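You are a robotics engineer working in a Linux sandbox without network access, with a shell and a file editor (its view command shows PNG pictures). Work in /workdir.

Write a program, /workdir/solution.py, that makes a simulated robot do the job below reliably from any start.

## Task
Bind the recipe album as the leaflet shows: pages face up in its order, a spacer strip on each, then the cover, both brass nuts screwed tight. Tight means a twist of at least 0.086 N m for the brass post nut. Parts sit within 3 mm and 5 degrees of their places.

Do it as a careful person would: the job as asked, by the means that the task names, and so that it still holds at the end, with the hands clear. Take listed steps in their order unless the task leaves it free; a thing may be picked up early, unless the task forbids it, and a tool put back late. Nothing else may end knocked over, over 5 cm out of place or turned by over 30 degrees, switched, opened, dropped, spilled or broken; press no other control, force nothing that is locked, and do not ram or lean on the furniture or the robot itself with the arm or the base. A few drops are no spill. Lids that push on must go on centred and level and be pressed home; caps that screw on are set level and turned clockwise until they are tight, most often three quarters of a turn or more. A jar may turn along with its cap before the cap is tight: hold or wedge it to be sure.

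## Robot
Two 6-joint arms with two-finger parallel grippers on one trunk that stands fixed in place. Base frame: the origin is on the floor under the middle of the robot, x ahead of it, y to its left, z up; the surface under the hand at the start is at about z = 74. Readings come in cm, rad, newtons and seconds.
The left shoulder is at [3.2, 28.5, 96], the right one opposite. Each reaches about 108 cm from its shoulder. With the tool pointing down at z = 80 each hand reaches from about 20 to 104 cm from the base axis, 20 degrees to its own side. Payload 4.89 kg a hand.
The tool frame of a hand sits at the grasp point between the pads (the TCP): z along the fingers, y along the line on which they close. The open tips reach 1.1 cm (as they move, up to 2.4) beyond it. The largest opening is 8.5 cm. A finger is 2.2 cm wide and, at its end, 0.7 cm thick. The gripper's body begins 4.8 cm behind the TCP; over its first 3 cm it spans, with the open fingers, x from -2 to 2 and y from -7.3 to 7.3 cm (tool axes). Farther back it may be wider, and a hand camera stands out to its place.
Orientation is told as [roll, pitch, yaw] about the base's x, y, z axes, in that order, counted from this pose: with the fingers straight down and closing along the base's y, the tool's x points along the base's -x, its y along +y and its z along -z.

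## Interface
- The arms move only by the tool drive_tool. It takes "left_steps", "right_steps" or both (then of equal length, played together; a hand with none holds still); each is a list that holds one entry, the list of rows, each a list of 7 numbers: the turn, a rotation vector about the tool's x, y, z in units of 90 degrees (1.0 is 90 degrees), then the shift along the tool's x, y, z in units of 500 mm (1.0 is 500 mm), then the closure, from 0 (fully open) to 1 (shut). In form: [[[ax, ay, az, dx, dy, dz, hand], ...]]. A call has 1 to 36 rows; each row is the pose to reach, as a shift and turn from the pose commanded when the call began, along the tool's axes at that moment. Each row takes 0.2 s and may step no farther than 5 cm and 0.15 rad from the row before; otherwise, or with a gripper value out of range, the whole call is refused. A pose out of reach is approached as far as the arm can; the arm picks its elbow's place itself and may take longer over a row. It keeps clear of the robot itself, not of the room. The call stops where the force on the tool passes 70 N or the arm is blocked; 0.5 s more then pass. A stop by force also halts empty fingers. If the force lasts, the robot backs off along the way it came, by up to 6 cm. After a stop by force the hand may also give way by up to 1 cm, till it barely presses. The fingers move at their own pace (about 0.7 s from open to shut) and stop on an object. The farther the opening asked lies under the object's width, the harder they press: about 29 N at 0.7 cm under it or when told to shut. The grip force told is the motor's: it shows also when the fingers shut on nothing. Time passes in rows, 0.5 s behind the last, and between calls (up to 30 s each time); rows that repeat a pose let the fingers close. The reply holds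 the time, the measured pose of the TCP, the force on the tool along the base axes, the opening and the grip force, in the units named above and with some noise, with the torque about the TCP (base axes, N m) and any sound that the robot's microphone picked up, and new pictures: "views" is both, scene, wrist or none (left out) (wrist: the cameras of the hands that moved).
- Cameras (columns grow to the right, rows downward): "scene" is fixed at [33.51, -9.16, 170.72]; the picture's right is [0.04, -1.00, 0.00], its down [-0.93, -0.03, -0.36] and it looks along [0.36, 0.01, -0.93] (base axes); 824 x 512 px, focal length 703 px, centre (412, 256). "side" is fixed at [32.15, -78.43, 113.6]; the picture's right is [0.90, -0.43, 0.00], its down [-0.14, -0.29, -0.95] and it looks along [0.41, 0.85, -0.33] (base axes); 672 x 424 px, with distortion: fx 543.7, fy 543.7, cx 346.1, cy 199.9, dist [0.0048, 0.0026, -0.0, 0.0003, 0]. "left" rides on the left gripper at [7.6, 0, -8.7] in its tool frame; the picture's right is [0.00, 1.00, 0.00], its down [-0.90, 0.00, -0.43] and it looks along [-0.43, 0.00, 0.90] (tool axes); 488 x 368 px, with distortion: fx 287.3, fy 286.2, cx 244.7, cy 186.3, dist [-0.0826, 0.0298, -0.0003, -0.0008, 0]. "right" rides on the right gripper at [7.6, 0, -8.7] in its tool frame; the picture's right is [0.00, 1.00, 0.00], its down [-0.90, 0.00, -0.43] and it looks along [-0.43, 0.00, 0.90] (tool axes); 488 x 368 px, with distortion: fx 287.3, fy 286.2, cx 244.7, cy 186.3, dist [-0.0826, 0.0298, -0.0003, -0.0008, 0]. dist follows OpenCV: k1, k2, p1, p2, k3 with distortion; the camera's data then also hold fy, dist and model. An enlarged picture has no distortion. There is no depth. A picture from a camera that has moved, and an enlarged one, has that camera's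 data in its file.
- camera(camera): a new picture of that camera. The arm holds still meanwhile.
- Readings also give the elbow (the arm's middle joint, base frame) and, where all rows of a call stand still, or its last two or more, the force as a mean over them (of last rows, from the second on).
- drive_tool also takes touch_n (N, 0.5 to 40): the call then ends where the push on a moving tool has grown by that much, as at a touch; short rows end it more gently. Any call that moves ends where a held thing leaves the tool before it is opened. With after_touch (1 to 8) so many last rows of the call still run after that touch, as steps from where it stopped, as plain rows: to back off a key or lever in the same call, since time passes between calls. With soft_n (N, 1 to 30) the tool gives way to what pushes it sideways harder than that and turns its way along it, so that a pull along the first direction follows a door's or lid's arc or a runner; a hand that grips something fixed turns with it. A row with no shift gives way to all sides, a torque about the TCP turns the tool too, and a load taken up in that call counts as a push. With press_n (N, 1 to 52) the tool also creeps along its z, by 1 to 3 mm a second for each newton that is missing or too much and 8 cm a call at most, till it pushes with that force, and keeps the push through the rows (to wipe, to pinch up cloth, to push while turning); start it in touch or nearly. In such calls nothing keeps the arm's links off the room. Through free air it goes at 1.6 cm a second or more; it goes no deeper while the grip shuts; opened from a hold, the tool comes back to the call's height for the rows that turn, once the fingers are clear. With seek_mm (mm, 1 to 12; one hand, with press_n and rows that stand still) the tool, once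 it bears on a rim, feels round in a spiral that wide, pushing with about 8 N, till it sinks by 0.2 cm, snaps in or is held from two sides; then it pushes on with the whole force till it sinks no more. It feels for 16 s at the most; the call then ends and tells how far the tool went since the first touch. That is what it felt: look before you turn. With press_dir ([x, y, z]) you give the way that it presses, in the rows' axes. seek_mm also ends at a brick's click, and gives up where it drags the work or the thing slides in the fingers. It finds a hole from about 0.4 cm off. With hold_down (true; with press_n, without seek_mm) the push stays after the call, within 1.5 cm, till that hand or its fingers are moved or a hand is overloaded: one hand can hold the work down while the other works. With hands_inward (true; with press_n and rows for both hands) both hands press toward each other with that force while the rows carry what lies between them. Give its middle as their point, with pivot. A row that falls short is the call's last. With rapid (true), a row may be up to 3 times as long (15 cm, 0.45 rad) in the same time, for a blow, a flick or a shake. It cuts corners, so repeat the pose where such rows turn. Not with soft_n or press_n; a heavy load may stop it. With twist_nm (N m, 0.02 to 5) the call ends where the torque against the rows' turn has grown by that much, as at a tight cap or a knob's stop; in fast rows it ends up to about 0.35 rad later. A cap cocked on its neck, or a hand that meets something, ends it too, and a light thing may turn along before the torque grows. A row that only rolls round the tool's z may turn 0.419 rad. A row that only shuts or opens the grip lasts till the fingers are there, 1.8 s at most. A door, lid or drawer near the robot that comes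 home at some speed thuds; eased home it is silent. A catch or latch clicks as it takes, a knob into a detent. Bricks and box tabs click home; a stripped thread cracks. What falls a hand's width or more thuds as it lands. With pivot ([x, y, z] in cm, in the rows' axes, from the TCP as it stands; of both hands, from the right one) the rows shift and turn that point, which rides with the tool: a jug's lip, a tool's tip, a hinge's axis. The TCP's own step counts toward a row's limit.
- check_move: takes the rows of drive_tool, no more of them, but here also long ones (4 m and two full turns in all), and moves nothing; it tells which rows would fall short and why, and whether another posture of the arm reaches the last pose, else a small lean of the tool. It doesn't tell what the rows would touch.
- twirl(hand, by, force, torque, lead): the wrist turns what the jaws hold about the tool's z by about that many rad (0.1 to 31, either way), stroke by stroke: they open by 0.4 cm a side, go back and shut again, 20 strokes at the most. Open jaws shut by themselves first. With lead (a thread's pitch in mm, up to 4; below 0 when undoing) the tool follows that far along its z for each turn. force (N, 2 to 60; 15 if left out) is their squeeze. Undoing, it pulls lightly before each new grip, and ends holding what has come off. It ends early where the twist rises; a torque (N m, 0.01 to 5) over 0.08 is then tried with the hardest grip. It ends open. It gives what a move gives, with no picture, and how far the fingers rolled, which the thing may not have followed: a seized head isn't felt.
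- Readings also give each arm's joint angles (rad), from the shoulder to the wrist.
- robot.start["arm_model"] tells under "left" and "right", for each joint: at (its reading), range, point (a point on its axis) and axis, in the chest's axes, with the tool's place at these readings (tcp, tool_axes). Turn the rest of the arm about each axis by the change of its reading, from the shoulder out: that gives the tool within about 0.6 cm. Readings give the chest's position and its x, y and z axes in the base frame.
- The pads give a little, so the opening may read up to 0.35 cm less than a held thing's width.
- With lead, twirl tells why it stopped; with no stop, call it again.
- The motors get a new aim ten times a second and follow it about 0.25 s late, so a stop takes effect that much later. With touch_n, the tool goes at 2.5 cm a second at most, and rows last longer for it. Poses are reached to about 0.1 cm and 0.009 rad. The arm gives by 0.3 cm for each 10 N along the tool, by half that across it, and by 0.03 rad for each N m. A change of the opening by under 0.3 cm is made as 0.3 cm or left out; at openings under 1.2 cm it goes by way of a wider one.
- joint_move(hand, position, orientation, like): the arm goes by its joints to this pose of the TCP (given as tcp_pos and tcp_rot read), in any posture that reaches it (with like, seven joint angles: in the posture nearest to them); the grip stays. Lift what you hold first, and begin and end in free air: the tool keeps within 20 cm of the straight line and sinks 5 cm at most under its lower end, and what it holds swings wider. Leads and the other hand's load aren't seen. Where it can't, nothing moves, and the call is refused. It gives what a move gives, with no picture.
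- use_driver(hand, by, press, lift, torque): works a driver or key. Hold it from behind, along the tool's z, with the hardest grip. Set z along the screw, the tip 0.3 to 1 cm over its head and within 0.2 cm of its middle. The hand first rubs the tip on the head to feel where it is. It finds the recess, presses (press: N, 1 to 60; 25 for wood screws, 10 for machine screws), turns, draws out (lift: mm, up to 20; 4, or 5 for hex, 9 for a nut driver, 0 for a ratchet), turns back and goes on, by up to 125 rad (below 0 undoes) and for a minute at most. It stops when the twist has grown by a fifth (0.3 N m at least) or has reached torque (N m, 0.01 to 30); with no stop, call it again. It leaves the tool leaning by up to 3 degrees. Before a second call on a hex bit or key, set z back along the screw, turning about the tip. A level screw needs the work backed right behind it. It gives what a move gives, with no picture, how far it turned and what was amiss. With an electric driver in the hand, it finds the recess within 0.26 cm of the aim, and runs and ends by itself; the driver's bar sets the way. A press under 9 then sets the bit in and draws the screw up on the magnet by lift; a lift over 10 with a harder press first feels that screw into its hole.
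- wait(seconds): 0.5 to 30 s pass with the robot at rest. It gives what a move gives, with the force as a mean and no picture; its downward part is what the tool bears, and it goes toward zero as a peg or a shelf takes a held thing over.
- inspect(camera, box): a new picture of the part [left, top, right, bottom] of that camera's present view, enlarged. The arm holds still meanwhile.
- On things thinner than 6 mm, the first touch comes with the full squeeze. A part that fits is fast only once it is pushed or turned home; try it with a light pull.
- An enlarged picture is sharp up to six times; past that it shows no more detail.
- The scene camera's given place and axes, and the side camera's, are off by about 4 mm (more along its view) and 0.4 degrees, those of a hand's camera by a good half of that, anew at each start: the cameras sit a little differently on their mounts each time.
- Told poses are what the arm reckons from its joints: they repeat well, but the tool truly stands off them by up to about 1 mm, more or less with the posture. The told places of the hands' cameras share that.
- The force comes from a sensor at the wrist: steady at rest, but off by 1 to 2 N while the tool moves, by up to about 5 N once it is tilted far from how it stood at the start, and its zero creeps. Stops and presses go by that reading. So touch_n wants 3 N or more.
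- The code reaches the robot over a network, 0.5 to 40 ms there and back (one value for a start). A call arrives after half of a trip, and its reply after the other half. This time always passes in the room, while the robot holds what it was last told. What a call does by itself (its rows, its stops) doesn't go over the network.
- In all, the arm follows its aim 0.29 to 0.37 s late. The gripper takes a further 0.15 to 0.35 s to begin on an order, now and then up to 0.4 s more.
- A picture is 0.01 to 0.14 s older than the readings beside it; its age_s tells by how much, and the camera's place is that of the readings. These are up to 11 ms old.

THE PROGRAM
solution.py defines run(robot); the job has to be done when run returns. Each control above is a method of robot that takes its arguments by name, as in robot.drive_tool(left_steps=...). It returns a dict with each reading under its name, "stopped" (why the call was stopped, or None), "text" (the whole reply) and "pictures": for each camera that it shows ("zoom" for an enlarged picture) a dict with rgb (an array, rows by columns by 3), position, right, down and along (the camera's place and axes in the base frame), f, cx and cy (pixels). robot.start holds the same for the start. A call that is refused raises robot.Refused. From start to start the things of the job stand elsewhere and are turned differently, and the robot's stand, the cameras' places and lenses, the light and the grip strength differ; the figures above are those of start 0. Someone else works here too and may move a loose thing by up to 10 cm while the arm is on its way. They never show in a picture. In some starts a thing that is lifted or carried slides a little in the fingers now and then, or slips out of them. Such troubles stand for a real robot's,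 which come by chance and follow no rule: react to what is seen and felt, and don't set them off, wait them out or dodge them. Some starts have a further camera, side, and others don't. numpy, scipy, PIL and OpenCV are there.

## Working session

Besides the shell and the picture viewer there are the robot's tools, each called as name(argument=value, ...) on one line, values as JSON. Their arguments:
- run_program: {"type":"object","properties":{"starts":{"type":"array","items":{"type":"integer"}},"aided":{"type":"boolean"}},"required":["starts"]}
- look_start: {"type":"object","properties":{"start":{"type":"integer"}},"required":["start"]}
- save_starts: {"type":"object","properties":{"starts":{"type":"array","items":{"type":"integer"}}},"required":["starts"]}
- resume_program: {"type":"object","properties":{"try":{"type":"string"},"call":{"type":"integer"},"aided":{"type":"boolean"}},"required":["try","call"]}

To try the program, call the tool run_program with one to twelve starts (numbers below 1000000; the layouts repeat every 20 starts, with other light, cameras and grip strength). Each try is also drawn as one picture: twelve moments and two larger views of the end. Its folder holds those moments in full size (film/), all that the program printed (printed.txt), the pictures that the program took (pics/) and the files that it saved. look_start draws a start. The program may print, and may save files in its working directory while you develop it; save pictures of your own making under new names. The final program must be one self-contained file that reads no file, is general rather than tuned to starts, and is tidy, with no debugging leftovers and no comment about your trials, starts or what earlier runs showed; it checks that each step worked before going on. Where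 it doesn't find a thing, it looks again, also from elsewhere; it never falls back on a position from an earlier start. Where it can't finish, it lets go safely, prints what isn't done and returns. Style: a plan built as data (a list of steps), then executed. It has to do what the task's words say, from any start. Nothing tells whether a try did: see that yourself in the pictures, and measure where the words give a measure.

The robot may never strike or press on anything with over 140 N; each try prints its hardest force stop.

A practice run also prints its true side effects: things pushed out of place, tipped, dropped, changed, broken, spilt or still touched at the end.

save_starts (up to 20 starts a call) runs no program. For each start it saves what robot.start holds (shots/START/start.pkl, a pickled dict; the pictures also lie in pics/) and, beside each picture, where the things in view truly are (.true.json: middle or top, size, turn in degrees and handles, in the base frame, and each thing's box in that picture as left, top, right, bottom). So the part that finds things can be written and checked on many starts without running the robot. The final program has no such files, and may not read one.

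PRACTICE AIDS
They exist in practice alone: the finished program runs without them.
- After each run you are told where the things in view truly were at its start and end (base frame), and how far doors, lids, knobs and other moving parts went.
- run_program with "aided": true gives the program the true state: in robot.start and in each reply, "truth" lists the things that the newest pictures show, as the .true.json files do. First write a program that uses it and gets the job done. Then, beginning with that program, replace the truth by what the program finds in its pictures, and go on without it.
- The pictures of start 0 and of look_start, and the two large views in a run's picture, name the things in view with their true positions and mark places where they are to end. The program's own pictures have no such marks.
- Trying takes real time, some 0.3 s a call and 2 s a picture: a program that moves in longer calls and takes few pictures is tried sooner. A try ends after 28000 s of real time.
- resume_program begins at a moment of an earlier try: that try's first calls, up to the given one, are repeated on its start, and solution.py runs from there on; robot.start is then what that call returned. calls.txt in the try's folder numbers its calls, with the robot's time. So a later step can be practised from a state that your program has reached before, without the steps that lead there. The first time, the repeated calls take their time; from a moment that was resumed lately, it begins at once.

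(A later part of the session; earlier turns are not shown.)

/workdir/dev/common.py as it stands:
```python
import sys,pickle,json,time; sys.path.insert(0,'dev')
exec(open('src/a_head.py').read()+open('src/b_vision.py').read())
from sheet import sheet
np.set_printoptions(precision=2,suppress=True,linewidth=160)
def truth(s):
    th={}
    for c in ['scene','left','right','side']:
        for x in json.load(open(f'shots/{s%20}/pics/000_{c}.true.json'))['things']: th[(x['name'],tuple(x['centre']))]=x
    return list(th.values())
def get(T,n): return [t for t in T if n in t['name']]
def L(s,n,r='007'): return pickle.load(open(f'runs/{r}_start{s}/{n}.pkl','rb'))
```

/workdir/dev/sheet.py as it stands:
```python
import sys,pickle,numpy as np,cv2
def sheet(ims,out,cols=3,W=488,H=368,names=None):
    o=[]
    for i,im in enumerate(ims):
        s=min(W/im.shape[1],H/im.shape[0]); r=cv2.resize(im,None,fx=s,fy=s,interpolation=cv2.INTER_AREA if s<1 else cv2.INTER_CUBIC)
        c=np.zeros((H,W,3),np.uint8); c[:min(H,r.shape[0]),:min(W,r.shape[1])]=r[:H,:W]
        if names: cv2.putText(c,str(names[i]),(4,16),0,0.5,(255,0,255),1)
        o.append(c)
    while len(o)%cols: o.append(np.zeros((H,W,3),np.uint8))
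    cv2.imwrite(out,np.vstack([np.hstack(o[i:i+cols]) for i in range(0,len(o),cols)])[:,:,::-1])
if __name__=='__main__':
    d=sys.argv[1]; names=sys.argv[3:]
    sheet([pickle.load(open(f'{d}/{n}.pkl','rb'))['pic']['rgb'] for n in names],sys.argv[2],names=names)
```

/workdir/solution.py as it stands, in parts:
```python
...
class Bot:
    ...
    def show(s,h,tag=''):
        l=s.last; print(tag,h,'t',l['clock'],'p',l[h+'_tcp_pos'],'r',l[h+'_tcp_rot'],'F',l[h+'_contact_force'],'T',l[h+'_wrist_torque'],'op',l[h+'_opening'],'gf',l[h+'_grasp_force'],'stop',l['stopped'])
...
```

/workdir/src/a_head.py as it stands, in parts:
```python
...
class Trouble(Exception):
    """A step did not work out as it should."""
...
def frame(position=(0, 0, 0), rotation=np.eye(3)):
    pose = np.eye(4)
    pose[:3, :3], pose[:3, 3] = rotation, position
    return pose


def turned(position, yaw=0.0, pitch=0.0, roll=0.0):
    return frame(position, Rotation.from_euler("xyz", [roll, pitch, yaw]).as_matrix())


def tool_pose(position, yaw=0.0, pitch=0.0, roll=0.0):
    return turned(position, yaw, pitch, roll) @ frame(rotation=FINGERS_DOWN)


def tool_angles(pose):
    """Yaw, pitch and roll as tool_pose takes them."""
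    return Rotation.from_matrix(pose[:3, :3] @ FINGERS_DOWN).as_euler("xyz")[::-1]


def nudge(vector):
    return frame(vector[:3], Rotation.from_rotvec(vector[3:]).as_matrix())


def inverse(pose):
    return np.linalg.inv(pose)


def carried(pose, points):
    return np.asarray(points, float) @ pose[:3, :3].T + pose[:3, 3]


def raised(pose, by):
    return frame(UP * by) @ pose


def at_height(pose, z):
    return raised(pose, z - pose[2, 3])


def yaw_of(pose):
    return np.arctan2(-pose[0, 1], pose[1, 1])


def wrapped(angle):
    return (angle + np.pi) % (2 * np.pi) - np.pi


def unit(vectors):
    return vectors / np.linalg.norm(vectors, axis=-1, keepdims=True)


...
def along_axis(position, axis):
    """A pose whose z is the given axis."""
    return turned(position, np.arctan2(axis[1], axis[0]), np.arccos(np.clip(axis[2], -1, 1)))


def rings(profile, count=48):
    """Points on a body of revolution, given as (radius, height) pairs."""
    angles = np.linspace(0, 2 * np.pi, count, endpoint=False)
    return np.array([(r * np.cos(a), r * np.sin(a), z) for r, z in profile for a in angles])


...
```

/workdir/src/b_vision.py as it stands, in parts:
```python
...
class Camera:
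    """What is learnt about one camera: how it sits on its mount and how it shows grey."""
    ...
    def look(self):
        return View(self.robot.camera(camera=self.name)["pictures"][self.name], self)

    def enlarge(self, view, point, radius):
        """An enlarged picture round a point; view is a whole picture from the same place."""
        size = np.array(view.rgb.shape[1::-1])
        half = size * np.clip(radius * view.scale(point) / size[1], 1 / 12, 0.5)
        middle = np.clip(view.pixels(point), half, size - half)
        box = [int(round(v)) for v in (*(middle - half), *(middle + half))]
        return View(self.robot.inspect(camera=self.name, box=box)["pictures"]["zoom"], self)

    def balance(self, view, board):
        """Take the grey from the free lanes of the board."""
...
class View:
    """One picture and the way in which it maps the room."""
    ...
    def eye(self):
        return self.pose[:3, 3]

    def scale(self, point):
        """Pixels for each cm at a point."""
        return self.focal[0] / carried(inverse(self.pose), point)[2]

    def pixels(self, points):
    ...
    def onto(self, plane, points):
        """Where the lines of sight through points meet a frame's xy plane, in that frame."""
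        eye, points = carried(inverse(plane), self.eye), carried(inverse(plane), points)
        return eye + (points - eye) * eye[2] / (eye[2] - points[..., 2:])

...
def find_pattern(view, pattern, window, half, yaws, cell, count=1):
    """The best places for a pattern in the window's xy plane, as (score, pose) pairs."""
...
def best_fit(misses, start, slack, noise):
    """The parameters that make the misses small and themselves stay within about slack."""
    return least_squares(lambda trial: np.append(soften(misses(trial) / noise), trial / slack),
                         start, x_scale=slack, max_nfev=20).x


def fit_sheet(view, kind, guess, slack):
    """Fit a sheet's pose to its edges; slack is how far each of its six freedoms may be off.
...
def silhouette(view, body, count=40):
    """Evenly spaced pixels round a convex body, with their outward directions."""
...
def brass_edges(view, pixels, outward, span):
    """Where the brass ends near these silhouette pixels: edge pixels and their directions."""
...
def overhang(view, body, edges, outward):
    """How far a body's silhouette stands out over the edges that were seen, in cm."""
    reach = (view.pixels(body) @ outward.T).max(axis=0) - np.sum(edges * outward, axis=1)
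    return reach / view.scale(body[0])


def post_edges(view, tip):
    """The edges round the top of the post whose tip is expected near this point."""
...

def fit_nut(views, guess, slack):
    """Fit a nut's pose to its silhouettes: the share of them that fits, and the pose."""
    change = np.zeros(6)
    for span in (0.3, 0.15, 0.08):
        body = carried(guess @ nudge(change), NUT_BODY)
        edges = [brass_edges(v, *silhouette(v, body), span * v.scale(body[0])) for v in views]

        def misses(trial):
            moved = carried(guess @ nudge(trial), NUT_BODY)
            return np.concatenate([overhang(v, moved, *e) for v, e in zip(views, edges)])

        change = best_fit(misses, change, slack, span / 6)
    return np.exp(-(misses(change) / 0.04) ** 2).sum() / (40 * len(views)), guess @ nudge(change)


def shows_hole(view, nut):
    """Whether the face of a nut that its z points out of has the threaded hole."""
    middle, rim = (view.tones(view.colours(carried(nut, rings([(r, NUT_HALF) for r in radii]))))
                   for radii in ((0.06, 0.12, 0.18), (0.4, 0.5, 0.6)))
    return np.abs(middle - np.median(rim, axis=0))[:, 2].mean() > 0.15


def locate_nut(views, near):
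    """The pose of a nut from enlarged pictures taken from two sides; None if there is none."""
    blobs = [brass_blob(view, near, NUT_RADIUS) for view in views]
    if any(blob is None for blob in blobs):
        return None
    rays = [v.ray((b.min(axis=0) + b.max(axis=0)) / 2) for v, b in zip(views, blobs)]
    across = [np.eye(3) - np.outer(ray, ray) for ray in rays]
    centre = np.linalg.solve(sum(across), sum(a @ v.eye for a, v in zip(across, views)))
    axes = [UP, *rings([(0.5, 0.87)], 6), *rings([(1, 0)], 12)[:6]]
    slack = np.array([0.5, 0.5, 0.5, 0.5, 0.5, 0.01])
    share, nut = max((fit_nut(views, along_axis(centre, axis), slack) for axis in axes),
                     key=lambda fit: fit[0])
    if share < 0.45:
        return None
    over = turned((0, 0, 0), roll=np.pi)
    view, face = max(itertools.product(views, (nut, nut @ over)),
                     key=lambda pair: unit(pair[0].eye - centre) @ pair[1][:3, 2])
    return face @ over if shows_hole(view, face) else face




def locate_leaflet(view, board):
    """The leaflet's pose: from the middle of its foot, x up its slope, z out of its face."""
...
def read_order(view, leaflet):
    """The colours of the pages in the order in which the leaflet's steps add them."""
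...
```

```bash
cd /workdir && ls runs/007_start0/pics | head -8; head -c 600 runs/007_start0/calls.txt; cat > dev/v2.py <<'E'
exec(open('dev/common.py').read())
for s in range(20):
    T=truth(s); B=np.array(get(T,'board')[0]['centre']); st=pickle.load(open(f'shots/{s}/start.pkl','rb'))
    v=View(st['pictures']['scene'],Camera(None,'scene'))
    print(s,B[:2],v.eye.round(),v.rgb.shape[:2],v.pixels(np.array([B[0]-22,0,74])).round(),[tuple(np.round(np.array(t['centre'][:2])-B[:2],1).tolist()) for t in get(T,'nut')],st['left_tcp_pos'],st['right_tcp_pos'],sorted(set(t['name'] for t in T if not any(k in t['name'] for k in ('nut','page','strip','cover','board','leaflet')))))
E
python3 dev/v2.py
```

```text
000_left.json
000_left.png
000_right.json
000_right.png
000_scene.json
000_scene.png
000_side.json
000_side.png
1 1.9 s drive_tool
2 3.8 s drive_tool
3 3.9 s camera
4 7.0 s drive_tool
5 7.0 s camera
6 10.3 s drive_tool
7 10.3 s camera
8 13.6 s drive_tool
9 13.6 s camera
10 16.9 s drive_tool
11 16.9 s camera
12 17.0 s inspect
13 17.0 s inspect
14 18.5 s drive_tool
15 18.5 s camera
16 21.0 s drive_tool
17 21.0 s camera
18 22.5 s drive_tool
19 22.6 s camera
20 25.9 s drive_tool
21 25.9 s camera
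22 25.9 s inspect
23 27.4 s drive_tool
24 27.4 s camera
25 27.4 s inspect
26 28.6 s drive_tool
27 28.6 s camera
28 28.6 s inspect
29 30.2 s drive_tool
30 30.3 s camera
31 30.3 s inspect
32 34.1 s drive_tool
33 37.6 0 [68. -4.] [ 34.  -9. 171.] (512, 824) [347. 427.] [(7.0, -10.4), (8.9, 0.8)] [52.89, 18.6, 105.01] [61.87, -33.83, 109.36] []
1 [63.  6.] [ 36.   4. 174.] (512, 824) [442. 408.] [(8.1, -12.7), (0.8, -11.1)] [56.11, 29.4, 110.34] [53.84, -15.29, 108.51] []
2 [63. -9.] [ 74.  -7. 175.] (512, 824) [485. 167.] [(8.3, 11.0), (17.6, 10.7)] [54.4, 13.52, 109.61] [54.55, -33.14, 102.0] []
3 [63.  1.] [ 41.   3. 175.] (512, 824) [436. 393.] [(7.0, 9.0), (0.4, -13.1)] [49.7, 25.94, 106.83] [50.97, -23.32, 108.32] []
4 [63.  1.] [ 34.   8. 172.] (512, 824) [460. 415.] [(0.1, -10.4), (16.7, 8.2)] [58.26, 32.78, 104.84] [62.81, -20.01, 105.15] []
5 [63.  1.] [ 40.  20. 175.] (512, 824) [502. 349.] [(12.5, -7.8), (16.7, -1.0)] [69.24, 37.25, 105.23] [63.37, -20.06, 102.69] []
6 [63.  1.] [ 35. -14. 172.] (512, 824) [359. 364.] [(6.2, 1.7), (12.3, -6.6)] [59.52, 31.83, 106.93] [67.04, -26.7, 104.5] []
7 [63.  1.] [ 43.   2. 175.] (512, 824) [424. 410.] [(-2.5, 13.2), (12.5, 2.3)] [66.66, 26.78, 102.35] [57.36, -16.59, 104.83] []
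8 [63. 11.] [ 47.  12. 175.] (512, 824) [498. 386.] [(6.6, 11.7), (18.1, -2.2)] [65.87, 39.45, 107.91] [53.86, -15.63, 108.26] []
9 [63.  1.] [ 35.   7. 173.] (512, 824) [445. 385.] [(13.6, 10.5), (-0.6, 10.8)] [56.07, 28.53, 103.2] [53.37, -17.1, 109.14] []
10 [68.  1.] [ 68.   7. 177.] (512, 824) [400. 148.] [(9.4, -12.8), (10.6, 9.7)] [59.67, 26.82, 107.18] [54.43, -13.31, 110.17] []
11 [63.  1.] [ 34.  -0. 172.] (512, 824) [421. 405.] [(16.2, 16.6), (2.1, -10.6)] [56.96, 32.0, 105.01] [67.68, -18.85, 101.88] []
12 [73.  1.] [ 38.  11. 170.] (512, 824) [474. 415.] [(14.3, -12.0), (8.6, -8.8)] [64.39, 28.6, 103.94] [54.03, -14.88, 104.57] []
13 [63.  1.] [ 75.   4. 175.] (512, 824) [439. 171.] [(-2.3, 10.3), (11.7, -11.3)] [62.48, 25.36, 103.79] [58.92, -21.57, 101.97] []
14 [68.  1.] [ 42.  -2. 175.] (512, 824) [400. 416.] [(3.9, 11.0), (7.4, -1.8)] [64.17, 33.75, 101.3] [64.7, -26.9, 106.72] []
15 [63.  1.] [ 35.  25. 173.] (512, 824) [486. 342.] [(16.6, 12.5), (6.6, 1.8)] [63.49, 39.51, 107.59] [60.81, -27.7, 105.43] []
16 [73.  6.] [ 41.  22. 172.] (512, 824) [504. 359.] [(8.3, 1.6), (16.5, -7.1)] [64.08, 41.59, 101.12] [54.63, -12.53, 101.6] []
17 [68.  6.] [ 35.  -2. 170.] (512, 824) [424. 414.] [(16.5, -9.2), (12.4, -13.1)] [53.67, 34.96, 100.24] [53.85, -15.59, 105.02] []
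18 [73. -4.] [ 52. -12. 174.] (512, 824) [349. 347.] [(17.9, 16.9), (14.8, -5.9)] [65.06, 27.34, 100.28] [55.97, -27.58, 108.52] []
19 [73. 11.] [ 78.   7. 176.] (512, 824) [329. 180.] [(18.8, 19.1), (8.5, -9.1)] [51.79, 34.89, 102.29] [53.69, -16.32, 102.77] []
```

```bash
cd /workdir && cat > src/c_hand.py <<'E'
# ---------------------------------------------------------------- moving

WIDE_OPEN = 8.5
ROWS_PER_CALL = 36
TOUCH_N = 4.0
ARM_GIVE = 0.03                 # cm for each newton along the tool
AIM_GRAIN = (0.06, 0.006)       # the arm reaches its aim to within this, in cm and rad
ARM_ROOT = (6.0, 42.0, 96.0)    # of the left arm
WRIST_OFFSET, WRIST_LENGTH, ARM_REACH = 13.4, 24.2, 90.0
WRIST_ROLL = 2.9
PARKED = (45.0, 46.0, 98.0)     # the left hand, out of the scene camera's way
FINGER_HALF = 1.1


def finger_reach(opening):
    """How far the fingertips stand beyond the TCP."""
    return np.interp(opening, [1.6, 3.0, 5.4, 6.5, 8.5], [2.42, 2.35, 2.04, 1.76, 1.1])


def gripper_points(opening):
    """Points on the outside of the fingers, the gripper's body and the hand camera."""
    tip, inner = finger_reach(opening), opening / 2
    sections = [(tip, -1.1, 1.1, inner, inner + 0.7), (1.4, -1.1, 1.1, inner, inner + 0.9),
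                (0.4, -1.1, 1.1, inner, inner + 1.3), (-1.5, -1.5, 1.5, inner, inner + 2.8),
                (-4.8, -2.2, 2.2, 0, 7.3), (-7.8, -4.2, 4.2, 0, 7.3), (-6.0, 5.0, 11.0, 0, 4.5)]
    return np.array([(x, way * y, z) for z, x0, x1, y0, y1 in sections for way in (-1, 1)
                     for x in np.linspace(x0, x1, 5) for y in (y0, y1)])


def clearance(points, boxes):
    """The least distance from points to boxes, each given as (pose, low corner, high corner)."""
    return min(np.maximum(low - local, local - high).max(axis=-1).min()
               for pose, low, high in boxes for local in [carried(inverse(pose), points)])


class Hand:
    """One arm with its gripper and camera. aim is the pose that it was last told."""

    def __init__(self, robot, name):
        self.robot, self.name = robot, name
        self.side = 1 if name == "left" else -1
        self.camera = Camera(robot, name)
        self.reply = robot.start
        self.aim = self.pose
        self.opening = min(self.read("opening"), WIDE_OPEN)
        self.root = np.multiply(ARM_ROOT, (1, self.side, 1))
        self.album_z = None         # the back cover's height as this hand felt it
        self.taken_at = None        # where the hand stood when it gripped what it holds

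    def read(self, key):
        return self.reply[f"{self.name}_{key}"]

    @property
    def pose(self):
        return tool_pose(self.read("tcp_pos"), *self.read("tcp_rot")[::-1])

    def wrist(self, pose):
        return carried(pose, (0, 0, -WRIST_LENGTH)) - self.root

    def stretch(self, pose):
        return np.linalg.norm(self.wrist(pose))

    def attitude(self, pose):
        """A pose's lean from the vertical as a rotation vector, and its yaw in the wrist's range."""
        axis = np.cross(-UP, pose[:3, 2])
        lean = axis / np.sinc(np.arccos(np.clip(-pose[2, 2], -1, 1)) / np.pi)
        x, y, _ = self.wrist(pose)
        heading = np.arctan2(y, x) + self.side * np.arcsin(WRIST_OFFSET / np.hypot(x, y))
        yaw = yaw_of(nudge(np.append([0, 0, 0], -lean)) @ pose)
        return np.append(lean, heading + np.clip(wrapped(yaw - heading), -3.03, 3.03))

    def drive(self, poses, **options):
        """Run one row for each pose; True if the call was stopped on the way."""
        steps = [inverse(self.aim) @ pose for pose in poses]
        rows = [[*Rotation.from_matrix(step[:3, :3]).as_rotvec() / (np.pi / 2),
                 *step[:3, 3] / 50, 1 - self.opening / WIDE_OPEN] for step in steps]
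        options[self.name + "_steps"] = [np.array(rows).tolist()]
        self.reply = self.robot.drive_tool(**options)
        self.follow(poses[-1])
        return self.reply["stopped"] is not None

    def follow(self, aim):
        """Take the aim to be this pose, as far as the readings bear that out."""
        pushed = ARM_GIVE * max(np.linalg.norm(self.read("contact_force")) - 2.5, 0)
        step = inverse(self.pose) @ aim
        off = np.append(step[:3, 3], Rotation.from_matrix(step[:3, :3]).as_rotvec())
        limit = np.repeat(np.add(AIM_GRAIN, (pushed, pushed / 20)), 3)
        self.aim = self.pose @ nudge(np.where(np.abs(off) > 3 * limit, 0, off.clip(-limit, limit)))

    def travel(self, target, step, **options):
        """Go to a pose in a straight line, step cm to a row; True if stopped on the way."""
        start, end = (np.append(p[:3, 3], self.attitude(p)) for p in (self.aim, target))
        way = end - start
        count = int(max(np.linalg.norm(way[:3]) / step,
                        (np.linalg.norm(way[3:6]) + abs(way[6])) / 0.14)) + 1
        poses = [nudge(v[:6]) @ tool_pose((0, 0, 0), v[6])
                 for v in np.linspace(start, end, count + 1)[1:]]
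        poses.append(poses[-1])
        return any(self.drive(poses[i:i + ROWS_PER_CALL], **options)
                   for i in range(0, len(poses), ROWS_PER_CALL))

    def move(self, target, step=4.0, opening=None):
        """Go through free air, setting the empty jaws on the way."""
        self.opening = self.opening if opening is None else opening
        if self.travel(target, step):
            raise Trouble(f"the {self.name} hand was {self.reply['stopped']}")

    def feel(self, target, step=0.2):
        """Go gently toward a pose; True if the hand met something."""
        return self.travel(target, step, touch_n=TOUCH_N)

    def rise(self, z, step=2.0):
        if self.aim[2, 3] < z - 0.1:
            self.move(at_height(self.aim, z), step)

    def jaws(self, opening):
        self.opening = opening
        self.drive([self.aim])

    def grip(self, width):
        self.jaws(width - 0.8)
        self.taken_at = self.aim
        if not -0.4 < self.read("opening") - width < 0.25:
            raise Trouble(f"the {self.name} hand did not get a proper hold")

    def holds(self):
        return self.taken_at is not None and self.read("opening") > self.opening + 0.25

    def release(self):
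        self.jaws(min(self.read("opening") + 0.9, WIDE_OPEN))
        self.taken_at = None

    def roll(self, angle, sink=0.0, **options):
        """Turn the wrist about the tool's axis; True if stopped on the way."""
        shares = np.linspace(0, 1, int(abs(angle) / 0.41) + 2)[1:]
        return self.drive([self.aim @ turned((0, 0, sink * s), angle * s) for s in shares],
                          **options)

    def wind_back(self):
        self.roll(-WRIST_ROLL - self.read("joint angles")[6])

    def rub(self, press, width):
        """Press down by that many cm and work to and fro, along the tool's x and y."""
        strokes = [(0, 0), (1, 0), (-1, 0), (0, 0), (0, 1), (0, -1), (0, 0),
                   (0.7, 0.7), (-0.7, -0.7), (0, 0), (0.7, -0.7), (-0.7, 0.7), (0, 0)]
        self.drive([self.aim @ frame((width * x, width * y, press))
                    for x, y in strokes for _ in range(2)])

    def park(self):
        parked = tool_pose(np.multiply(PARKED, (1, self.side, 1)), -self.side * np.pi / 2)
        if gap(self.aim, parked)[0] > 1:
            self.move(parked, opening=WIDE_OPEN)
E
cat > src/d_job.py <<'E'
# ---------------------------------------------------------------- the job

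TIP_HEIGHT = POSTS[0, 2]
CLEAR = 7.0                     # a TCP this high over the back cover passes over everything
LYING_SLACK = np.array([1.0, 1.0, 0.02, 0.002, 0.002, 0.1])
LOOSE_SLACK = np.array([1.0, 1.0, 1.0, 0.1, 0.05, 0.1])
HELD_SLACK = np.array([0.2, 0.7, 0.1, 0.05, 0.01, 0.03])


class Binder:
    """Knows where things are and carries out the steps of the plan."""

    def __init__(self, robot):
        self.robot = robot
        self.hands = {name: Hand(robot, name) for name in ("left", "right")}
        self.scene = Camera(robot, "scene")
        self.board = frame((65, 0, TABLE_Z + BOARD_THICK))
        self.cradle = None          # the album in the board's frame
        self.risers = []            # boxes round the sheets' places, in the board's frame
        self.album = self.leaflet = self.order = None
        self.stack = 0.0            # height of what has been laid on the back cover
        self.screwing = None        # the hand that has a nut on a post

    # Finding things

    def lift_clear(self, hand):
        hand.rise(self.board[2, 3] + ALBUM_RISE + CLEAR)

    def overview(self):
        """Clear the view, take a picture of the whole table and find the board in it."""
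        for hand in self.hands.values():
            self.lift_clear(hand)
            hand.park()
        view = self.scene.look()
        board = self.board
        for half, cell in (((45, 65), 0.5), ((22, 40), 0.2)):
            yaws = np.radians(np.arange(-10, 11)) * 10 * cell ** 2
            score, board = find_pattern(view, BOARD_PATTERN, board, half, yaws, cell)[0]
        if score < 0.3:
            raise Trouble("the board is not in view")
        self.board = board
        if self.cradle is not None:
            self.album = board @ self.cradle
        return view

    def loose_sheets(self, view, kind):
        """Rough poses of the sheets of a kind, the likeliest first."""
        strip = kind.holes == 0
        yaws = np.radians(np.arange(-90, 90 if strip else 270, 3))
        found = find_pattern(view, kind.pattern, raised(self.board, RISER + RELIEF), (27, 45),
                             yaws, 0.3, count=6 if strip else 2)
        return [pose for score, pose in found if score > max(kind.least_score, 0.7 * found[0][0])
                and not self.on_leaflet(view, pose)][:4 if strip else 1]

    def on_leaflet(self, view, pose):
        up, across, _ = view.onto(self.leaflet, pose[:3, 3])
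        return up > 2 and abs(across) < LEAFLET_SIZE[1] / 2 + 1

    def nearer_hand(self, *points):
        return min(self.hands.values(),
                   key=lambda hand: max(hand.stretch(tool_pose(point)) for point in points))

    def across(self, hand, sheet, point):
        """The tool's pose at a point of a sheet's frame, with the jaws closing across the sheet."""
        return sheet @ tool_pose(point, -hand.side * np.pi / 2)

    def find_album(self):
        view = self.overview()
        self.scene.balance(view, self.board)
        score, album = find_pattern(view, ALBUM_PATTERN, raised(self.board, ALBUM_RISE), (18, 36),
                                    np.radians(np.arange(-20, 21)), 0.2)[0]
        if score < 0.5:
            raise Trouble("the back cover is not in view")
        self.album, self.cradle = album, inverse(self.board) @ album

    def post_sightings(self, hand, pose, posts):
        """From this pose: an enlarged picture, the edges in it and the tip, for each post."""
        hand.move(pose, opening=WIDE_OPEN)
        whole = hand.camera.look()
        tips = carried(self.album, POSTS)
        views = {post: hand.camera.enlarge(whole, tips[post], 1.3) for post in posts}
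        return [(view, post_edges(view, tips[post]), POSTS[post]) for post, view in views.items()]

    def fit_album(self, camera, sightings, mount_slack):
        """Fit the album's pose and the camera's mount to sightings of the posts."""
        mount = camera.mount

        def misses(trial):
            camera.mount = mount @ nudge(trial[3:])
            album = self.album @ turned((*trial[:2], 0), trial[2])
            return np.concatenate([overhang(view, carried(album, POST_BODY + tip), *edges)
                                   for view, edges, tip in sightings])

        yaw_slack = 0.05 if len(sightings) > 1 else 1e-4
        slack = np.append([1.0, 1.0, yaw_slack], np.repeat([0.25, 0.005], 3) * mount_slack)
        change = best_fit(misses, best_fit(misses, np.zeros(9), slack, 0.3), slack, 0.05)
        if np.mean(np.abs(misses(change)) < 0.08) < 0.8:
            camera.mount = mount
            raise Trouble("the posts don't show clearly")
        self.album = self.album @ turned((*change[:2], 0), change[2])

    def sight_posts(self, hand, x, posts=(0, 1)):
        """Measure the album from where this hand is going to stand when it threads a part on."""
        self.album = at_height(self.album, hand.album_z)
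        hand.move(self.across(hand, self.album, (x, 0, CLEAR)), opening=WIDE_OPEN)
        pose = self.across(hand, self.album, (x, 0, TIP_HEIGHT + 2.2))
        self.fit_album(hand.camera, self.post_sightings(hand, pose, posts), 1e-4)
        self.lift_clear(hand)

    def feel_height(self, hand, x, y, expected):
        """Lower the shut fingers onto a spot of the album: its height over the back cover."""
        reach = finger_reach(0)
        hand.move(self.across(hand, self.album, (x, y, expected + reach + 0.8)), step=2)
        if not hand.feel(raised(hand.aim, -2.0), step=0.1):
            raise Trouble("the fingers did not meet the album")
        return hand.pose[2, 3] - reach - self.album[2, 3]

    def gauge(self, name):
        """Feel the back cover's height and learn from the posts how this hand's camera sits."""
        hand = self.hands[name]
        overview = self.overview()
        rough = self.album
        hand.move(self.across(hand, rough, (0, 0, 13)), opening=WIDE_OPEN)
        view = hand.camera.look()
        hand.camera.balance(view, self.board)
        score, self.album = find_pattern(view, ALBUM_PATTERN, rough, (8, 13),
                                         np.radians(np.arange(-4, 4.1, 0.5)), 0.1)[0]
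        if score < 0.5:
            raise Trouble("the back cover is not under the hand")
        sightings = self.post_sightings(hand, hand.aim, (0, 1))
        low = self.across(hand, self.album, (1, 0, TIP_HEIGHT + 2.4))
        for turn in (3.1, 0):
            pose = low @ turned((0, 0, 0), -hand.side * turn)
            sightings += self.post_sightings(hand, pose, (0, 1))
        hand.jaws(0)
        self.album = raised(self.album, self.feel_height(hand, 1, 0, 0))
        hand.album_z = self.album[2, 3]
        self.fit_album(hand.camera, sightings, 1.0)
        shift = frame(self.album[:3, 3] - rough[:3, 3])
        self.scene.mount = inverse(overview.told) @ shift @ overview.pose
        self.board = shift @ self.board

    def read_leaflet(self):
        overview = self.overview()
        hand = self.nearer_hand(self.board[:3, 3])
        hand.move(self.board @ tool_pose((-4, 0, 37), pitch=-0.75))
        view = hand.camera.look()
        self.leaflet = locate_leaflet(view, self.board)
        self.order = read_order(view, self.leaflet)
        self.risers = [(inverse(self.board) @ pose, (-kind.width / 2, -6, -2), (kind.width / 2, 6, -RELIEF))
                       for kind in KINDS.values() for pose in self.loose_sheets(overview, kind)]

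    # Laying the sheets

    def lay(self, name):
        kind = KINDS[name]
        found = self.loose_sheets(self.overview(), kind)
        if not found:
            raise Trouble(f"no {kind.name} is in view")
        rough = min(found, key=lambda pose: gap(pose, self.album)[0])
        hand = self.nearer_hand(rough[:3, 3])
        self.sight_posts(hand, POSTS[0, 0] - kind.holes)
        held = self.take_sheet(hand, kind, rough)
        self.thread(hand, kind, held)
        self.check_layer(hand, kind)
        self.stack += kind.thick

    def seat(self, kind, height):
        """The pose of a sheet on the posts, with its underside this high over the back cover."""
        return self.album @ frame((POSTS[0, 0] - kind.holes, 0, height + kind.thick))

    def landing(self, kind):
        """The height at which fingers that hold such a sheet come down on the stack."""
        return self.stack + (RELIEF if kind.holes == 0 else 0)

    def take_sheet(self, hand, kind, rough):
        """Grip a sheet by its long edges and lift it: its pose in the tool's frame."""
        hand.move(self.across(hand, rough, (0, 0, CLEAR + 0.5)))
        view = hand.camera.look()
        sheet = fit_sheet(view, kind, rough, LOOSE_SLACK)
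        if sheet is None:
            raise Trouble(f"the {kind.name} is not where it was")
        floor = hand.album_z - ALBUM_RISE
        on_risers = turned((*sheet[:2, 3], floor + RISER + kind.thick), yaw_of(sheet))
        if np.all(np.less(gap(sheet, on_risers), (0.35, 0.06))):
            sheet = fit_sheet(view, kind, on_risers, LYING_SLACK)
            if sheet is None:
                raise Trouble(f"the {kind.name} doesn't show clearly")
        under = np.clip(SHOULDER - 0.15 - self.landing(kind), 0.05, 0.3)
        depth = min(kind.thick + under, max(sheet[2, 3] - floor - 0.03, kind.thick - 0.03))
        grasp = self.across(hand, sheet, (0, 0, finger_reach(kind.width) - depth))
        hand.move(raised(grasp, 1.5), opening=kind.width + 1.0)
        if hand.feel(grasp, step=0.4) and gap(hand.pose, grasp)[0] > 0.15:
            raise Trouble(f"the fingers met something on the way to the {kind.name}")
        held = inverse(hand.pose) @ sheet
        hand.grip(kind.width)
        hand.rise(hand.album_z + TIP_HEIGHT + 0.6 + finger_reach(kind.width), step=1.5)
        return held

    def thread(self, hand, kind, held):
        """Lower the held sheet over the posts and let it go."""
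        above = self.seat(kind, TIP_HEIGHT + 0.9)
        beside = above @ frame((2.0 + kind.width / 2 + kind.holes, 5 * hand.side, 0))
        hand.move(beside @ inverse(held))
        sheet = fit_sheet(hand.camera.look(), kind, hand.pose @ held, HELD_SLACK)
        if sheet is None or not hand.holds():
            raise Trouble(f"the {kind.name} has slipped")
        held = inverse(hand.pose) @ sheet
        hand.move(above @ inverse(held), step=2)

        def height():
            return (inverse(self.seat(kind, 0)) @ hand.pose @ held)[2, 3]

        under = finger_reach(kind.width) - held[2, 3] - kind.thick
        lowest = self.landing(kind) + max(under, 0)
        for width in (0.15, 0.25, 0):
            hand.feel(self.seat(kind, lowest) @ inverse(held))
            if height() < lowest + 0.1 or not width:
                break
            hand.rub(0.1, width)
        if height() > TIP_HEIGHT - 0.5:
            raise Trouble(f"the {kind.name} did not go over the posts")
        hand.release()

    def check_layer(self, hand, kind):
        """See that the sheet is on both posts, and rub it down where it hangs on a shoulder."""
        seat = self.seat(kind, self.stack)
        self.lift_clear(hand)
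        hand.jaws(WIDE_OPEN)
        sheet = fit_sheet(hand.camera.look(), kind, seat, LOOSE_SLACK / 2)
        holes = [(kind.holes, y, 0) for y in POSTS[:, 1]]
        off = None if sheet is None else carried(inverse(seat) @ sheet, holes) - holes
        if off is None or np.abs(off[:, :2]).max() > 0.45:
            raise Trouble(f"the {kind.name} is not on the posts")
        hand.jaws(0)
        top = self.stack + kind.thick
        for _ in range(4):
            seated = True
            for y in (-3.2, 3.2):
                if self.feel_height(hand, POSTS[0, 0], y, top) > top + 0.09:
                    hand.rub(0.12, 0.2)
                    seated = False
                hand.move(raised(hand.aim, 0.8))
            if seated:
                return
        raise Trouble(f"the {kind.name} does not go down")
E
cat > src/e_nuts.py <<'E'

    # Screwing on the nuts

    def obstacles(self):
        """Boxes round everything that the gripper has to keep clear of."""
        half, (length, width) = np.array([*BOARD_HALF, 0]), LEAFLET_SIZE
        return [(self.board, -half - (0, 0, 5), half),
                (self.album, (-CRADLE_HALF[0], -CRADLE_HALF[1], -5), (*CRADLE_HALF, 0.5)),
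                (self.album, (-2.8, -HALF_LENGTH, -5), (2.8, HALF_LENGTH, TIP_HEIGHT + 0.4)),
                (self.leaflet, (-5, -width / 2, -5), (length, width / 2, 0)),
                *((self.board @ pose, low, high) for pose, low, high in self.risers)]

    def floor_under(self, hand, point):
        on_board = np.all(np.abs(carried(inverse(self.board), point)[:2]) < np.add(BOARD_HALF, 0.4))
        return hand.album_z - ALBUM_RISE - (0 if on_board else BOARD_THICK)

    def loose_nuts(self, view):
        """Rough places of the nuts that aren't on a post."""
        found = find_pattern(view, NUT_PATTERN, raised(self.board, 0.2), (32, 45), [0], 0.15, 12)
        tops = raised(self.album, TIP_HEIGHT)
        return [pose[:3, 3] for score, pose in found
                if score > 0.6 and not self.on_leaflet(view, pose)
                and np.linalg.norm((view.onto(tops, pose[:3, 3]) - POSTS)[:, :2], axis=1).min() > 1.3]

    def examine_nut(self, hand, near):
        """Look at a nut from two sides: its pose."""
        views = []
        for aside in (10, -2):
            hand.move(turned(near, yaw_of(self.board))
                      @ tool_pose((1, aside * hand.side, 12), pitch=-0.3, roll=-0.12 * hand.side),
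                      opening=WIDE_OPEN)
            views.append(hand.camera.enlarge(hand.camera.look(), near, 3.0))
        nut = locate_nut(views, near)
        if nut is None:
            raise Trouble("the nut is not where it was")
        axis = nut[:3, 2]
        axis = unit(axis * UP if abs(axis[2]) > 0.97 else axis * (1, 1, abs(axis[2]) > 0.2))
        return along_axis((*nut[:2, 3], self.floor_under(hand, nut[:3, 3]) + nut_rest(axis)), axis)

    def plan_grasp(self, hand, nut, others, tilts):
        """The freest grasp of a nut within reach, as (pose, width); None if there is none."""
        axis, boxes = nut[:3, 2], self.obstacles()
        boxes += [(frame(other), -np.ones(3), np.ones(3)) for other in others]
        closings = [(way, 2 * NUT_RADIUS) for way in rings([(1, 0)], 24) @ nut[:3, :3].T]
        closings += [(axis, 2 * NUT_HALF), (-axis, 2 * NUT_HALF)]
        options = []
        for (way, width), tilt, aside in itertools.product(closings, tilts, (0, -0.5, 0.5)):
            if abs(way[2]) > 0.15 or (aside and len(tilts) == 1):
                continue
            grasp = nut_grasp(nut, np.arctan2(-way[0], way[1]), tilt, aside)
            free = clearance(carried(grasp, gripper_points(width + 0.9)), boxes)
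            if free > 0.1 and hand.stretch(grasp) < ARM_REACH:
                effort = 0.2 * abs(tilt) + 0.2 * abs(aside) + 0.05 * abs(yaw_of(grasp))
                options.append((min(free, 0.8) - effort, grasp, width))
        return max(options, key=lambda option: option[0])[1:] if options else None

    def take_nut(self, hand, nut, grasp, width):
        """Look at a nut once more from close by and grip it: its pose in the tool's frame."""
        back = frame((0, 0, -3.0))
        hand.move(at_height(grasp @ back, hand.album_z + CLEAR + 1), opening=width + 1.4)
        hand.move(grasp @ back, step=2)
        view = hand.camera.enlarge(hand.camera.look(), nut[:3, 3], 2.0)
        seen = refit_nut(view, nut, (0.5, 0.5, 0.01))
        if seen is None:
            raise Trouble("the nut is not where it was")
        grasp = seen @ inverse(nut) @ grasp
        hand.move(grasp @ frame((0, 0, -1.6)), opening=width + 0.9)
        if hand.feel(grasp, step=0.3) and gap(hand.pose, grasp)[0] > 0.25:
            raise Trouble("the fingers met something on the way to the nut")
        held = inverse(hand.pose) @ seen
        hand.grip(width)
        return held

    def set_down(self, hand, held, spot):
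        """Lower the held nut onto a spot, as the tool is turned now, and let it go."""
        nut = hand.aim @ held
        there = frame(spot + UP * nut_rest(nut[:3, 2]) - nut[:3, 3]) @ hand.aim
        hand.move(at_height(there, hand.aim[2, 3]))
        hand.move(raised(there, 0.8), step=2)
        hand.feel(there, step=0.15)
        hand.release()
        hand.move(hand.aim @ frame((0, 0, -2.5)), step=1)

    def free_spot(self, others):
        """A place on the bare table before the board at which a nut can be turned over."""
        before = carried(self.board, (-BOARD_HALF[0] - 9, 0, -BOARD_THICK))
        spots = [np.array([before[0], y, before[2]]) for y in (0, 10, -10)]
        return max(spots, key=lambda s: min([8] + [np.linalg.norm(s - other) for other in others]))

    def tip_over(self, hand, nut):
        """Turn a nut that lies free by a quarter, from its top to its side or on to its hole."""
        top, place = nut[:3, 2], nut[:3, 3] - UP * nut_rest(nut[:3, 2])
        sideways = hand.side * np.pi / 2
        if top[2] < -0.7:
            grasp = nut_grasp(nut, sideways, 0, -0.5)
        else:
            grasp = nut_grasp(nut, np.arctan2(-top[1], -top[0]), -0.17, -0.5)
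        held = self.take_nut(hand, nut, grasp, 2 * NUT_RADIUS)
        hand.rise(hand.aim[2, 3] + 2)
        for tilt in (0, 1.2):
            hand.move(tool_pose(hand.aim[:3, 3], sideways, tilt))
        self.set_down(hand, held, place)

    def ready_nut(self, tip):
        """Get a nut standing on its hole where a hand can take it to this post."""
        for _ in range(8):
            found = self.loose_nuts(self.overview())
            if not found:
                raise Trouble("no loose nut is in view")
            near, *others = sorted(found, key=lambda point: point[0])
            hand = self.nearer_hand(near, tip)
            nut = self.examine_nut(hand, near)
            if nut[2, 2] > 0.99 and hand.stretch(tool_pose(tip)) < ARM_REACH:
                plan = self.plan_grasp(hand, nut, others, [0])
                if plan is not None:
                    return hand, nut, plan
            spot = self.free_spot(others)
            if np.linalg.norm(near - spot) < 5 and nut[2, 2] < 0.7:
                self.tip_over(hand, nut)
                continue
            plan = self.plan_grasp(hand, nut, others, np.radians(np.arange(-30, 41, 10)))
            if plan is None:
                raise Trouble("the nut lies where the fingers can't get at it")
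            held = self.take_nut(hand, nut, *plan)
            self.lift_clear(hand)
            self.set_down(hand, held, spot)
        raise Trouble("the nut does not come to stand on its hole")

    def start_nut(self, post):
        """Put a nut on the tip of a post."""
        hand, nut, plan = self.ready_nut(carried(self.album, POSTS[post]))
        self.sight_posts(hand, POSTS[0, 0], range(post, len(POSTS)))
        held = self.take_nut(hand, nut, *plan)
        tip = carried(self.album, POSTS[post])
        hand.rise(tip[2] + 0.9 + NUT_HALF + held[2, 3], step=1.5)
        hand.move(frame((*tip[:2], hand.aim[2, 3]), hand.aim[:3, :3]))
        hand.wind_back()
        expected = hand.pose @ held
        view = hand.camera.enlarge(hand.camera.look(), expected[:3, 3], 1.5)
        seen = refit_nut(view, expected, (0.3, 0.3, 0.01))
        if seen is None or gap(seen, expected)[0] > 0.15:
            raise Trouble("the nut has slipped")
        hand.feel(raised(hand.aim, -1.7), step=0.1)
        if tip[2] - (hand.pose @ held)[2, 3] + NUT_HALF < NUT_LEAD_IN - 0.15:
            raise Trouble("the nut did not go onto the post")
        self.screwing = hand

    def run_down(self, post):
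        """Spin the nut down its post, stroke by stroke, till it bears on the cover."""
        hand = self.screwing
        for _ in range(10):
            stroke = WRIST_ROLL - hand.read("joint angles")[6]
            if hand.roll(stroke, PITCH * stroke / (2 * np.pi), twist_nm=0.07):
                return
            hand.jaws(2 * NUT_RADIUS + 0.8)
            hand.wind_back()
            hand.jaws(2 * NUT_RADIUS - 0.8)
        raise Trouble("the nut turns without getting tight")

    def tighten(self, post):
        hand = self.screwing
        hand.reply = self.robot.twirl(hand=hand.name, by=3, force=15, torque=TIGHT_NM,
                                      lead=10 * PITCH)
        hand.aim, hand.opening, hand.taken_at = hand.pose, hand.read("opening"), None
        if "rose to the torque" not in (hand.reply["stopped"] or ""):
            raise Trouble("the nut is not tight yet")

    def check_album(self):
        if self.loose_nuts(self.overview()):
            raise Trouble("a nut still lies loose")

    def let_go(self):
        """Put back what a hand still holds, and open the hands."""
        for hand in self.hands.values():
            if hand.holds():
                if gap(hand.aim, hand.taken_at)[0] > 0.5:
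                    self.lift_clear(hand)
                    hand.travel(at_height(hand.taken_at, hand.aim[2, 3]), 4.0)
                    hand.feel(hand.taken_at, step=0.4)
            if hand.taken_at is not None:
                hand.release()


def nut_rest(axis):
    """How high the middle of a nut with this axis lies over what it rests on."""
    return NUT_HALF * abs(axis[2]) + NUT_RADIUS * np.hypot(axis[0], axis[1])


def nut_grasp(nut, yaw, tilt, aside):
    """The tool's pose with a nut between the ends of its pads, aside cm off their middle."""
    corner = max((aside - x) * np.sin(tilt) for x in (-FINGER_HALF, FINGER_HALF))
    beyond = min((nut_rest(nut[:3, 2]) - 0.17 - corner) / np.cos(tilt), 0.4)
    return tool_pose(nut[:3, 3], yaw, tilt) @ frame((-aside, 0, beyond - finger_reach(0)))
E
cat > src/f_plan.py <<'E'
# ---------------------------------------------------------------- the plan

Step = namedtuple("Step", "aim action arguments", defaults=[()])
ATTEMPTS = 5

PREPARATION = [
    Step("find the album", Binder.find_album),
    Step("gauge the left hand", Binder.gauge, ["left"]),
    Step("gauge the right hand", Binder.gauge, ["right"]),
    Step("read the leaflet", Binder.read_leaflet),
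]


def binding_plan(order):
    plan = []
    for colour in order:
        plan += [Step(f"lay the {colour} page", Binder.lay, [colour]),
                 Step(f"lay a strip on the {colour} page", Binder.lay, ["strip"])]
    plan.append(Step("lay the cover", Binder.lay, ["cover"]))
    for post, name in enumerate(("right", "left")):
        plan += [Step(f"put a nut on the {name} post", Binder.start_nut, [post]),
                 Step(f"screw the {name} nut down", Binder.run_down, [post]),
                 Step(f"tighten the {name} nut", Binder.tighten, [post])]
    return plan + [Step("check the album with the hands clear", Binder.check_album)]


def execute(binder, plan):
    """Carry out the steps in their order; returns those that aren't done."""
    for index, step in enumerate(plan):
        for _ in range(ATTEMPTS):
            try:
                step.action(binder, *step.arguments)
                break
            except (Trouble, binder.robot.Refused) as trouble:
                print(f"Trying to {step.aim}: {trouble}.")
                binder.let_go()
        else:
            return plan[index:]
    return []


def run(robot):
    binder = Binder(robot)
    undone = execute(binder, PREPARATION)
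    if undone:
        undone = undone + [Step("bind the album", None)]
    else:
        undone = execute(binder, binding_plan(binder.order))
    if undone:
        print("Not done: " + "; ".join(step.aim for step in undone) + ".")
    else:
        print("The album is bound: " + ", ".join(binder.order) + ", the cover, both nuts tight.")
E
python3 - <<'E'
s=open('/workdir/src/b_vision.py').read()
a=s.index('def fit_nut'); b=s.index('def shows_hole')
s=s[:a]+'''def fit_nut(views, guess, slack):
    """Fit a nut's pose to its silhouettes: the share of them that fits, and the pose.

    slack is how far it may be off along and about the base's axes.
    """
    def moved(change):
        return frame(guess[:3, 3]) @ nudge(change) @ frame(rotation=guess[:3, :3])

    def misses(trial):
        body = carried(moved(trial), NUT_BODY)
        return np.concatenate([overhang(v, body, *e) for v, e in zip(views, edges)])

    change = np.zeros(6)
    for span in (0.35, 0.15, 0.08):
        body = carried(moved(change), NUT_BODY)
        edges = [brass_edges(v, *silhouette(v, body), span * v.scale(body[0])) for v in views]
        change = best_fit(misses, change, slack, span / 6)
    return np.exp(-(misses(change) / 0.04) ** 2).sum() / (40 * len(views)), moved(change)


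def refit_nut(view, nut, slack):
    """A nut's pose, shifted to fit one more picture; None if it doesn't fit."""
    share, nut = fit_nut([view], nut, np.append(slack, [1e-3] * 3))
    return nut if share > 0.4 else None


'''+s[b:]
s=s.replace('''    slack = np.array([0.5, 0.5, 0.5, 0.5, 0.5, 0.01])
    share, nut = max((fit_nut(views, along_axis(centre, axis), slack) for axis in axes),''','''    share, nut = max((fit_nut(views, along_axis(centre, axis), np.full(6, 0.5)) for axis in axes),''')
open('/workdir/src/b_vision.py','w').write(s)
E
cat > dev/rec.py <<'E'


# ======== development recorder
import pickle, time, sys, traceback, copy
np.set_printoptions(precision=2, suppress=True, linewidth=200)
LOG = []
def note(*a):
    LOG.append(' '.join(str(x) for x in a))
def P(pose):
    return 'None' if pose is None else f"{pose[:3,3]} r{np.degrees(Rotation.from_matrix(pose[:3,:3]).as_rotvec()).round(1)}"
class Rec:
    def __init__(s, robot):
        s.r = robot; s.Refused = robot.Refused; s.start = robot.start; s.calls = [('start', {}, s.slim(robot.start))]; s.t0 = time.time(); s.clock = 0
    def slim(s, rep):
        d = dict(rep); d['pictures'] = {c: dict({k: v for k, v in p.items() if k != 'rgb'}, png=cv2.imencode('.png', p['rgb'], [cv2.IMWRITE_PNG_COMPRESSION, 1])[1].tobytes() if KEEP else None, key=int(np.asarray(p['rgb'], np.int64).sum())) for c, p in rep.get('pictures', {}).items()}
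        return d
    def __getattr__(s, name):
        def call(**kw):
            who = [f.name for f in traceback.extract_stack()[:-1] if f.name not in ('<genexpr>', 'w', 'drive', 'travel', '<dictcomp>', '<listcomp>')][-2:]
            try: rep = getattr(s.r, name)(**kw)
            except s.Refused as e:
                note('  REFUSED', name, who, e); s.calls.append((name, kw, str(e))); raise
            s.calls.append((name, kw, s.slim(rep))); s.clock = rep.get('clock', s.clock)
            h = kw.get('hand') or next((k[:-6] for k in kw if k.endswith('_steps')), None)
            if h and h + '_tcp_pos' in rep:
                note(f"  #{len(s.calls)-1} {rep['clock']} {h[0]} {'.'.join(who)} p{rep[h+'_tcp_pos']} r{rep[h+'_tcp_rot']} F{rep[h+'_contact_force']} T{rep[h+'_wrist_torque']} op {rep[h+'_opening']}", ('STOP ' + rep['stopped'][:150]) if rep['stopped'] else '')
            elif name in ('camera', 'inspect'): note(f"  #{len(s.calls)-1} {name} {kw['camera']} {who[0]}")
            return rep
        return call
KEEP = False
def wrap(owner, name, show):
    f = owner[name] if isinstance(owner, dict) else getattr(owner, name)
    def w(*a, **k):
        r = f(*a, **k); note('    >', name, show(r, *a)); return r
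    if isinstance(owner, dict): owner[name] = w
    else: setattr(owner, name, w)
G = globals()
wrap(G, 'fit_sheet', lambda r, v, k, g, s: f"{k.name} {P(r)} guess {P(g)}")
wrap(G, 'locate_nut', lambda r, v, n: 'None' if r is None else f"{r[:3,3]} axis {r[:3,2]} near {n}")
wrap(G, 'refit_nut', lambda r, v, n, s: f"{None if r is None else r[:3,3]} guess {n[:3,3]} share {fit_nut([v], n, np.append(s, [1e-3] * 3))[0]:.2f}")
wrap(G, 'locate_leaflet', lambda r, *a: P(r))
wrap(Binder, 'fit_album', lambda r, b, c, *a: f"{P(b.album)} mount {P(c.mount)}")
wrap(Binder, 'feel_height', lambda r, b, h, x, y, e: f"y {y} felt {r:.2f} expected {e:.2f}")
wrap(Binder, 'overview', lambda r, b: P(b.board))
wrap(Binder, 'loose_nuts', lambda r, *a: np.array(r).round(1).tolist())
wrap(Binder, 'plan_grasp', lambda r, *a: 'None' if r is None else f"{r[0][:3,3]} ypr {np.degrees(tool_angles(r[0])).round()} w {r[1]}")
_execute = execute
STATES = {}
def state_of(b):
    d = {k: copy.deepcopy(v) for k, v in vars(b).items() if k not in ('robot', 'hands', 'scene', 'screwing')}
    cam = lambda c: (c.mount.copy(), c.grey.copy())
    return dict(b=d, scene=cam(b.scene), hands={n: (cam(h.camera), h.album_z) for n, h in b.hands.items()})
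def execute(binder, plan):
    def logged(step):
        def action(b, *a):
            n = len(b.robot.calls) - 1
            note(f"== {step.aim} after call {n} clock {b.robot.clock} real {time.time()-b.robot.t0:.0f}"); STATES[n] = (step.aim, state_of(b))
            try: return step.action(b, *a)
            except Trouble as e: note('!! TROUBLE', e); raise
        return step._replace(action=action)
    return _execute(binder, [logged(s) for s in dev_plan(plan)])
def dev_plan(plan): return plan
_run = run
def dev_run(robot): _run(robot)
def run(robot):
    rec = Rec(robot)
    try: dev_run(rec)
    except Exception: note(traceback.format_exc()); print(traceback.format_exc()[-900:])
    finally:
        print('clock', rec.clock, 'real', round(time.time() - rec.t0), 'calls', len(rec.calls))
        if not getattr(robot, 'replay', False):
            open('log.txt', 'w').write('\n'.join(LOG)); pickle.dump(dict(calls=rec.calls, states=STATES), open('rec.pkl', 'wb'))
E
cat > dev/build.sh <<'E'
#!/bin/bash
# usage: build.sh [extra files...]   (no arguments: the clean program)
cd /workdir
python3 - "$@" <<'P'
import sys
r=lambda n: open(f'src/{n}.py').read().strip('\n')
s='\n\n\n'.join([r('a_head'),r('b_vision'),r('c_hand'),r('d_job')+'\n\n'+r('e_nuts'),r('f_plan')])+'\n'
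open('dev/clean.py','w').write(s)
for f in sys.argv[1:]: s+='\n'+open(f'dev/{f}.py').read()
open('solution.py','w').write(s); compile(s,'s','exec'); print(len(open('dev/clean.py').read().split('\n')),'lines')
P
E
chmod +x dev/build.sh
cat > dev/only_sheets.py <<'E'
ATTEMPTS = 2
def dev_plan(plan): return [s for s in plan if 'nut' not in s.aim and 'check' not in s.aim]
E
dev/build.sh rec only_sheets; python3 -m pyflakes dev/clean.py 2>&1 | head
```

```text
1181 lines
python3.13: No module named pyflakes
```

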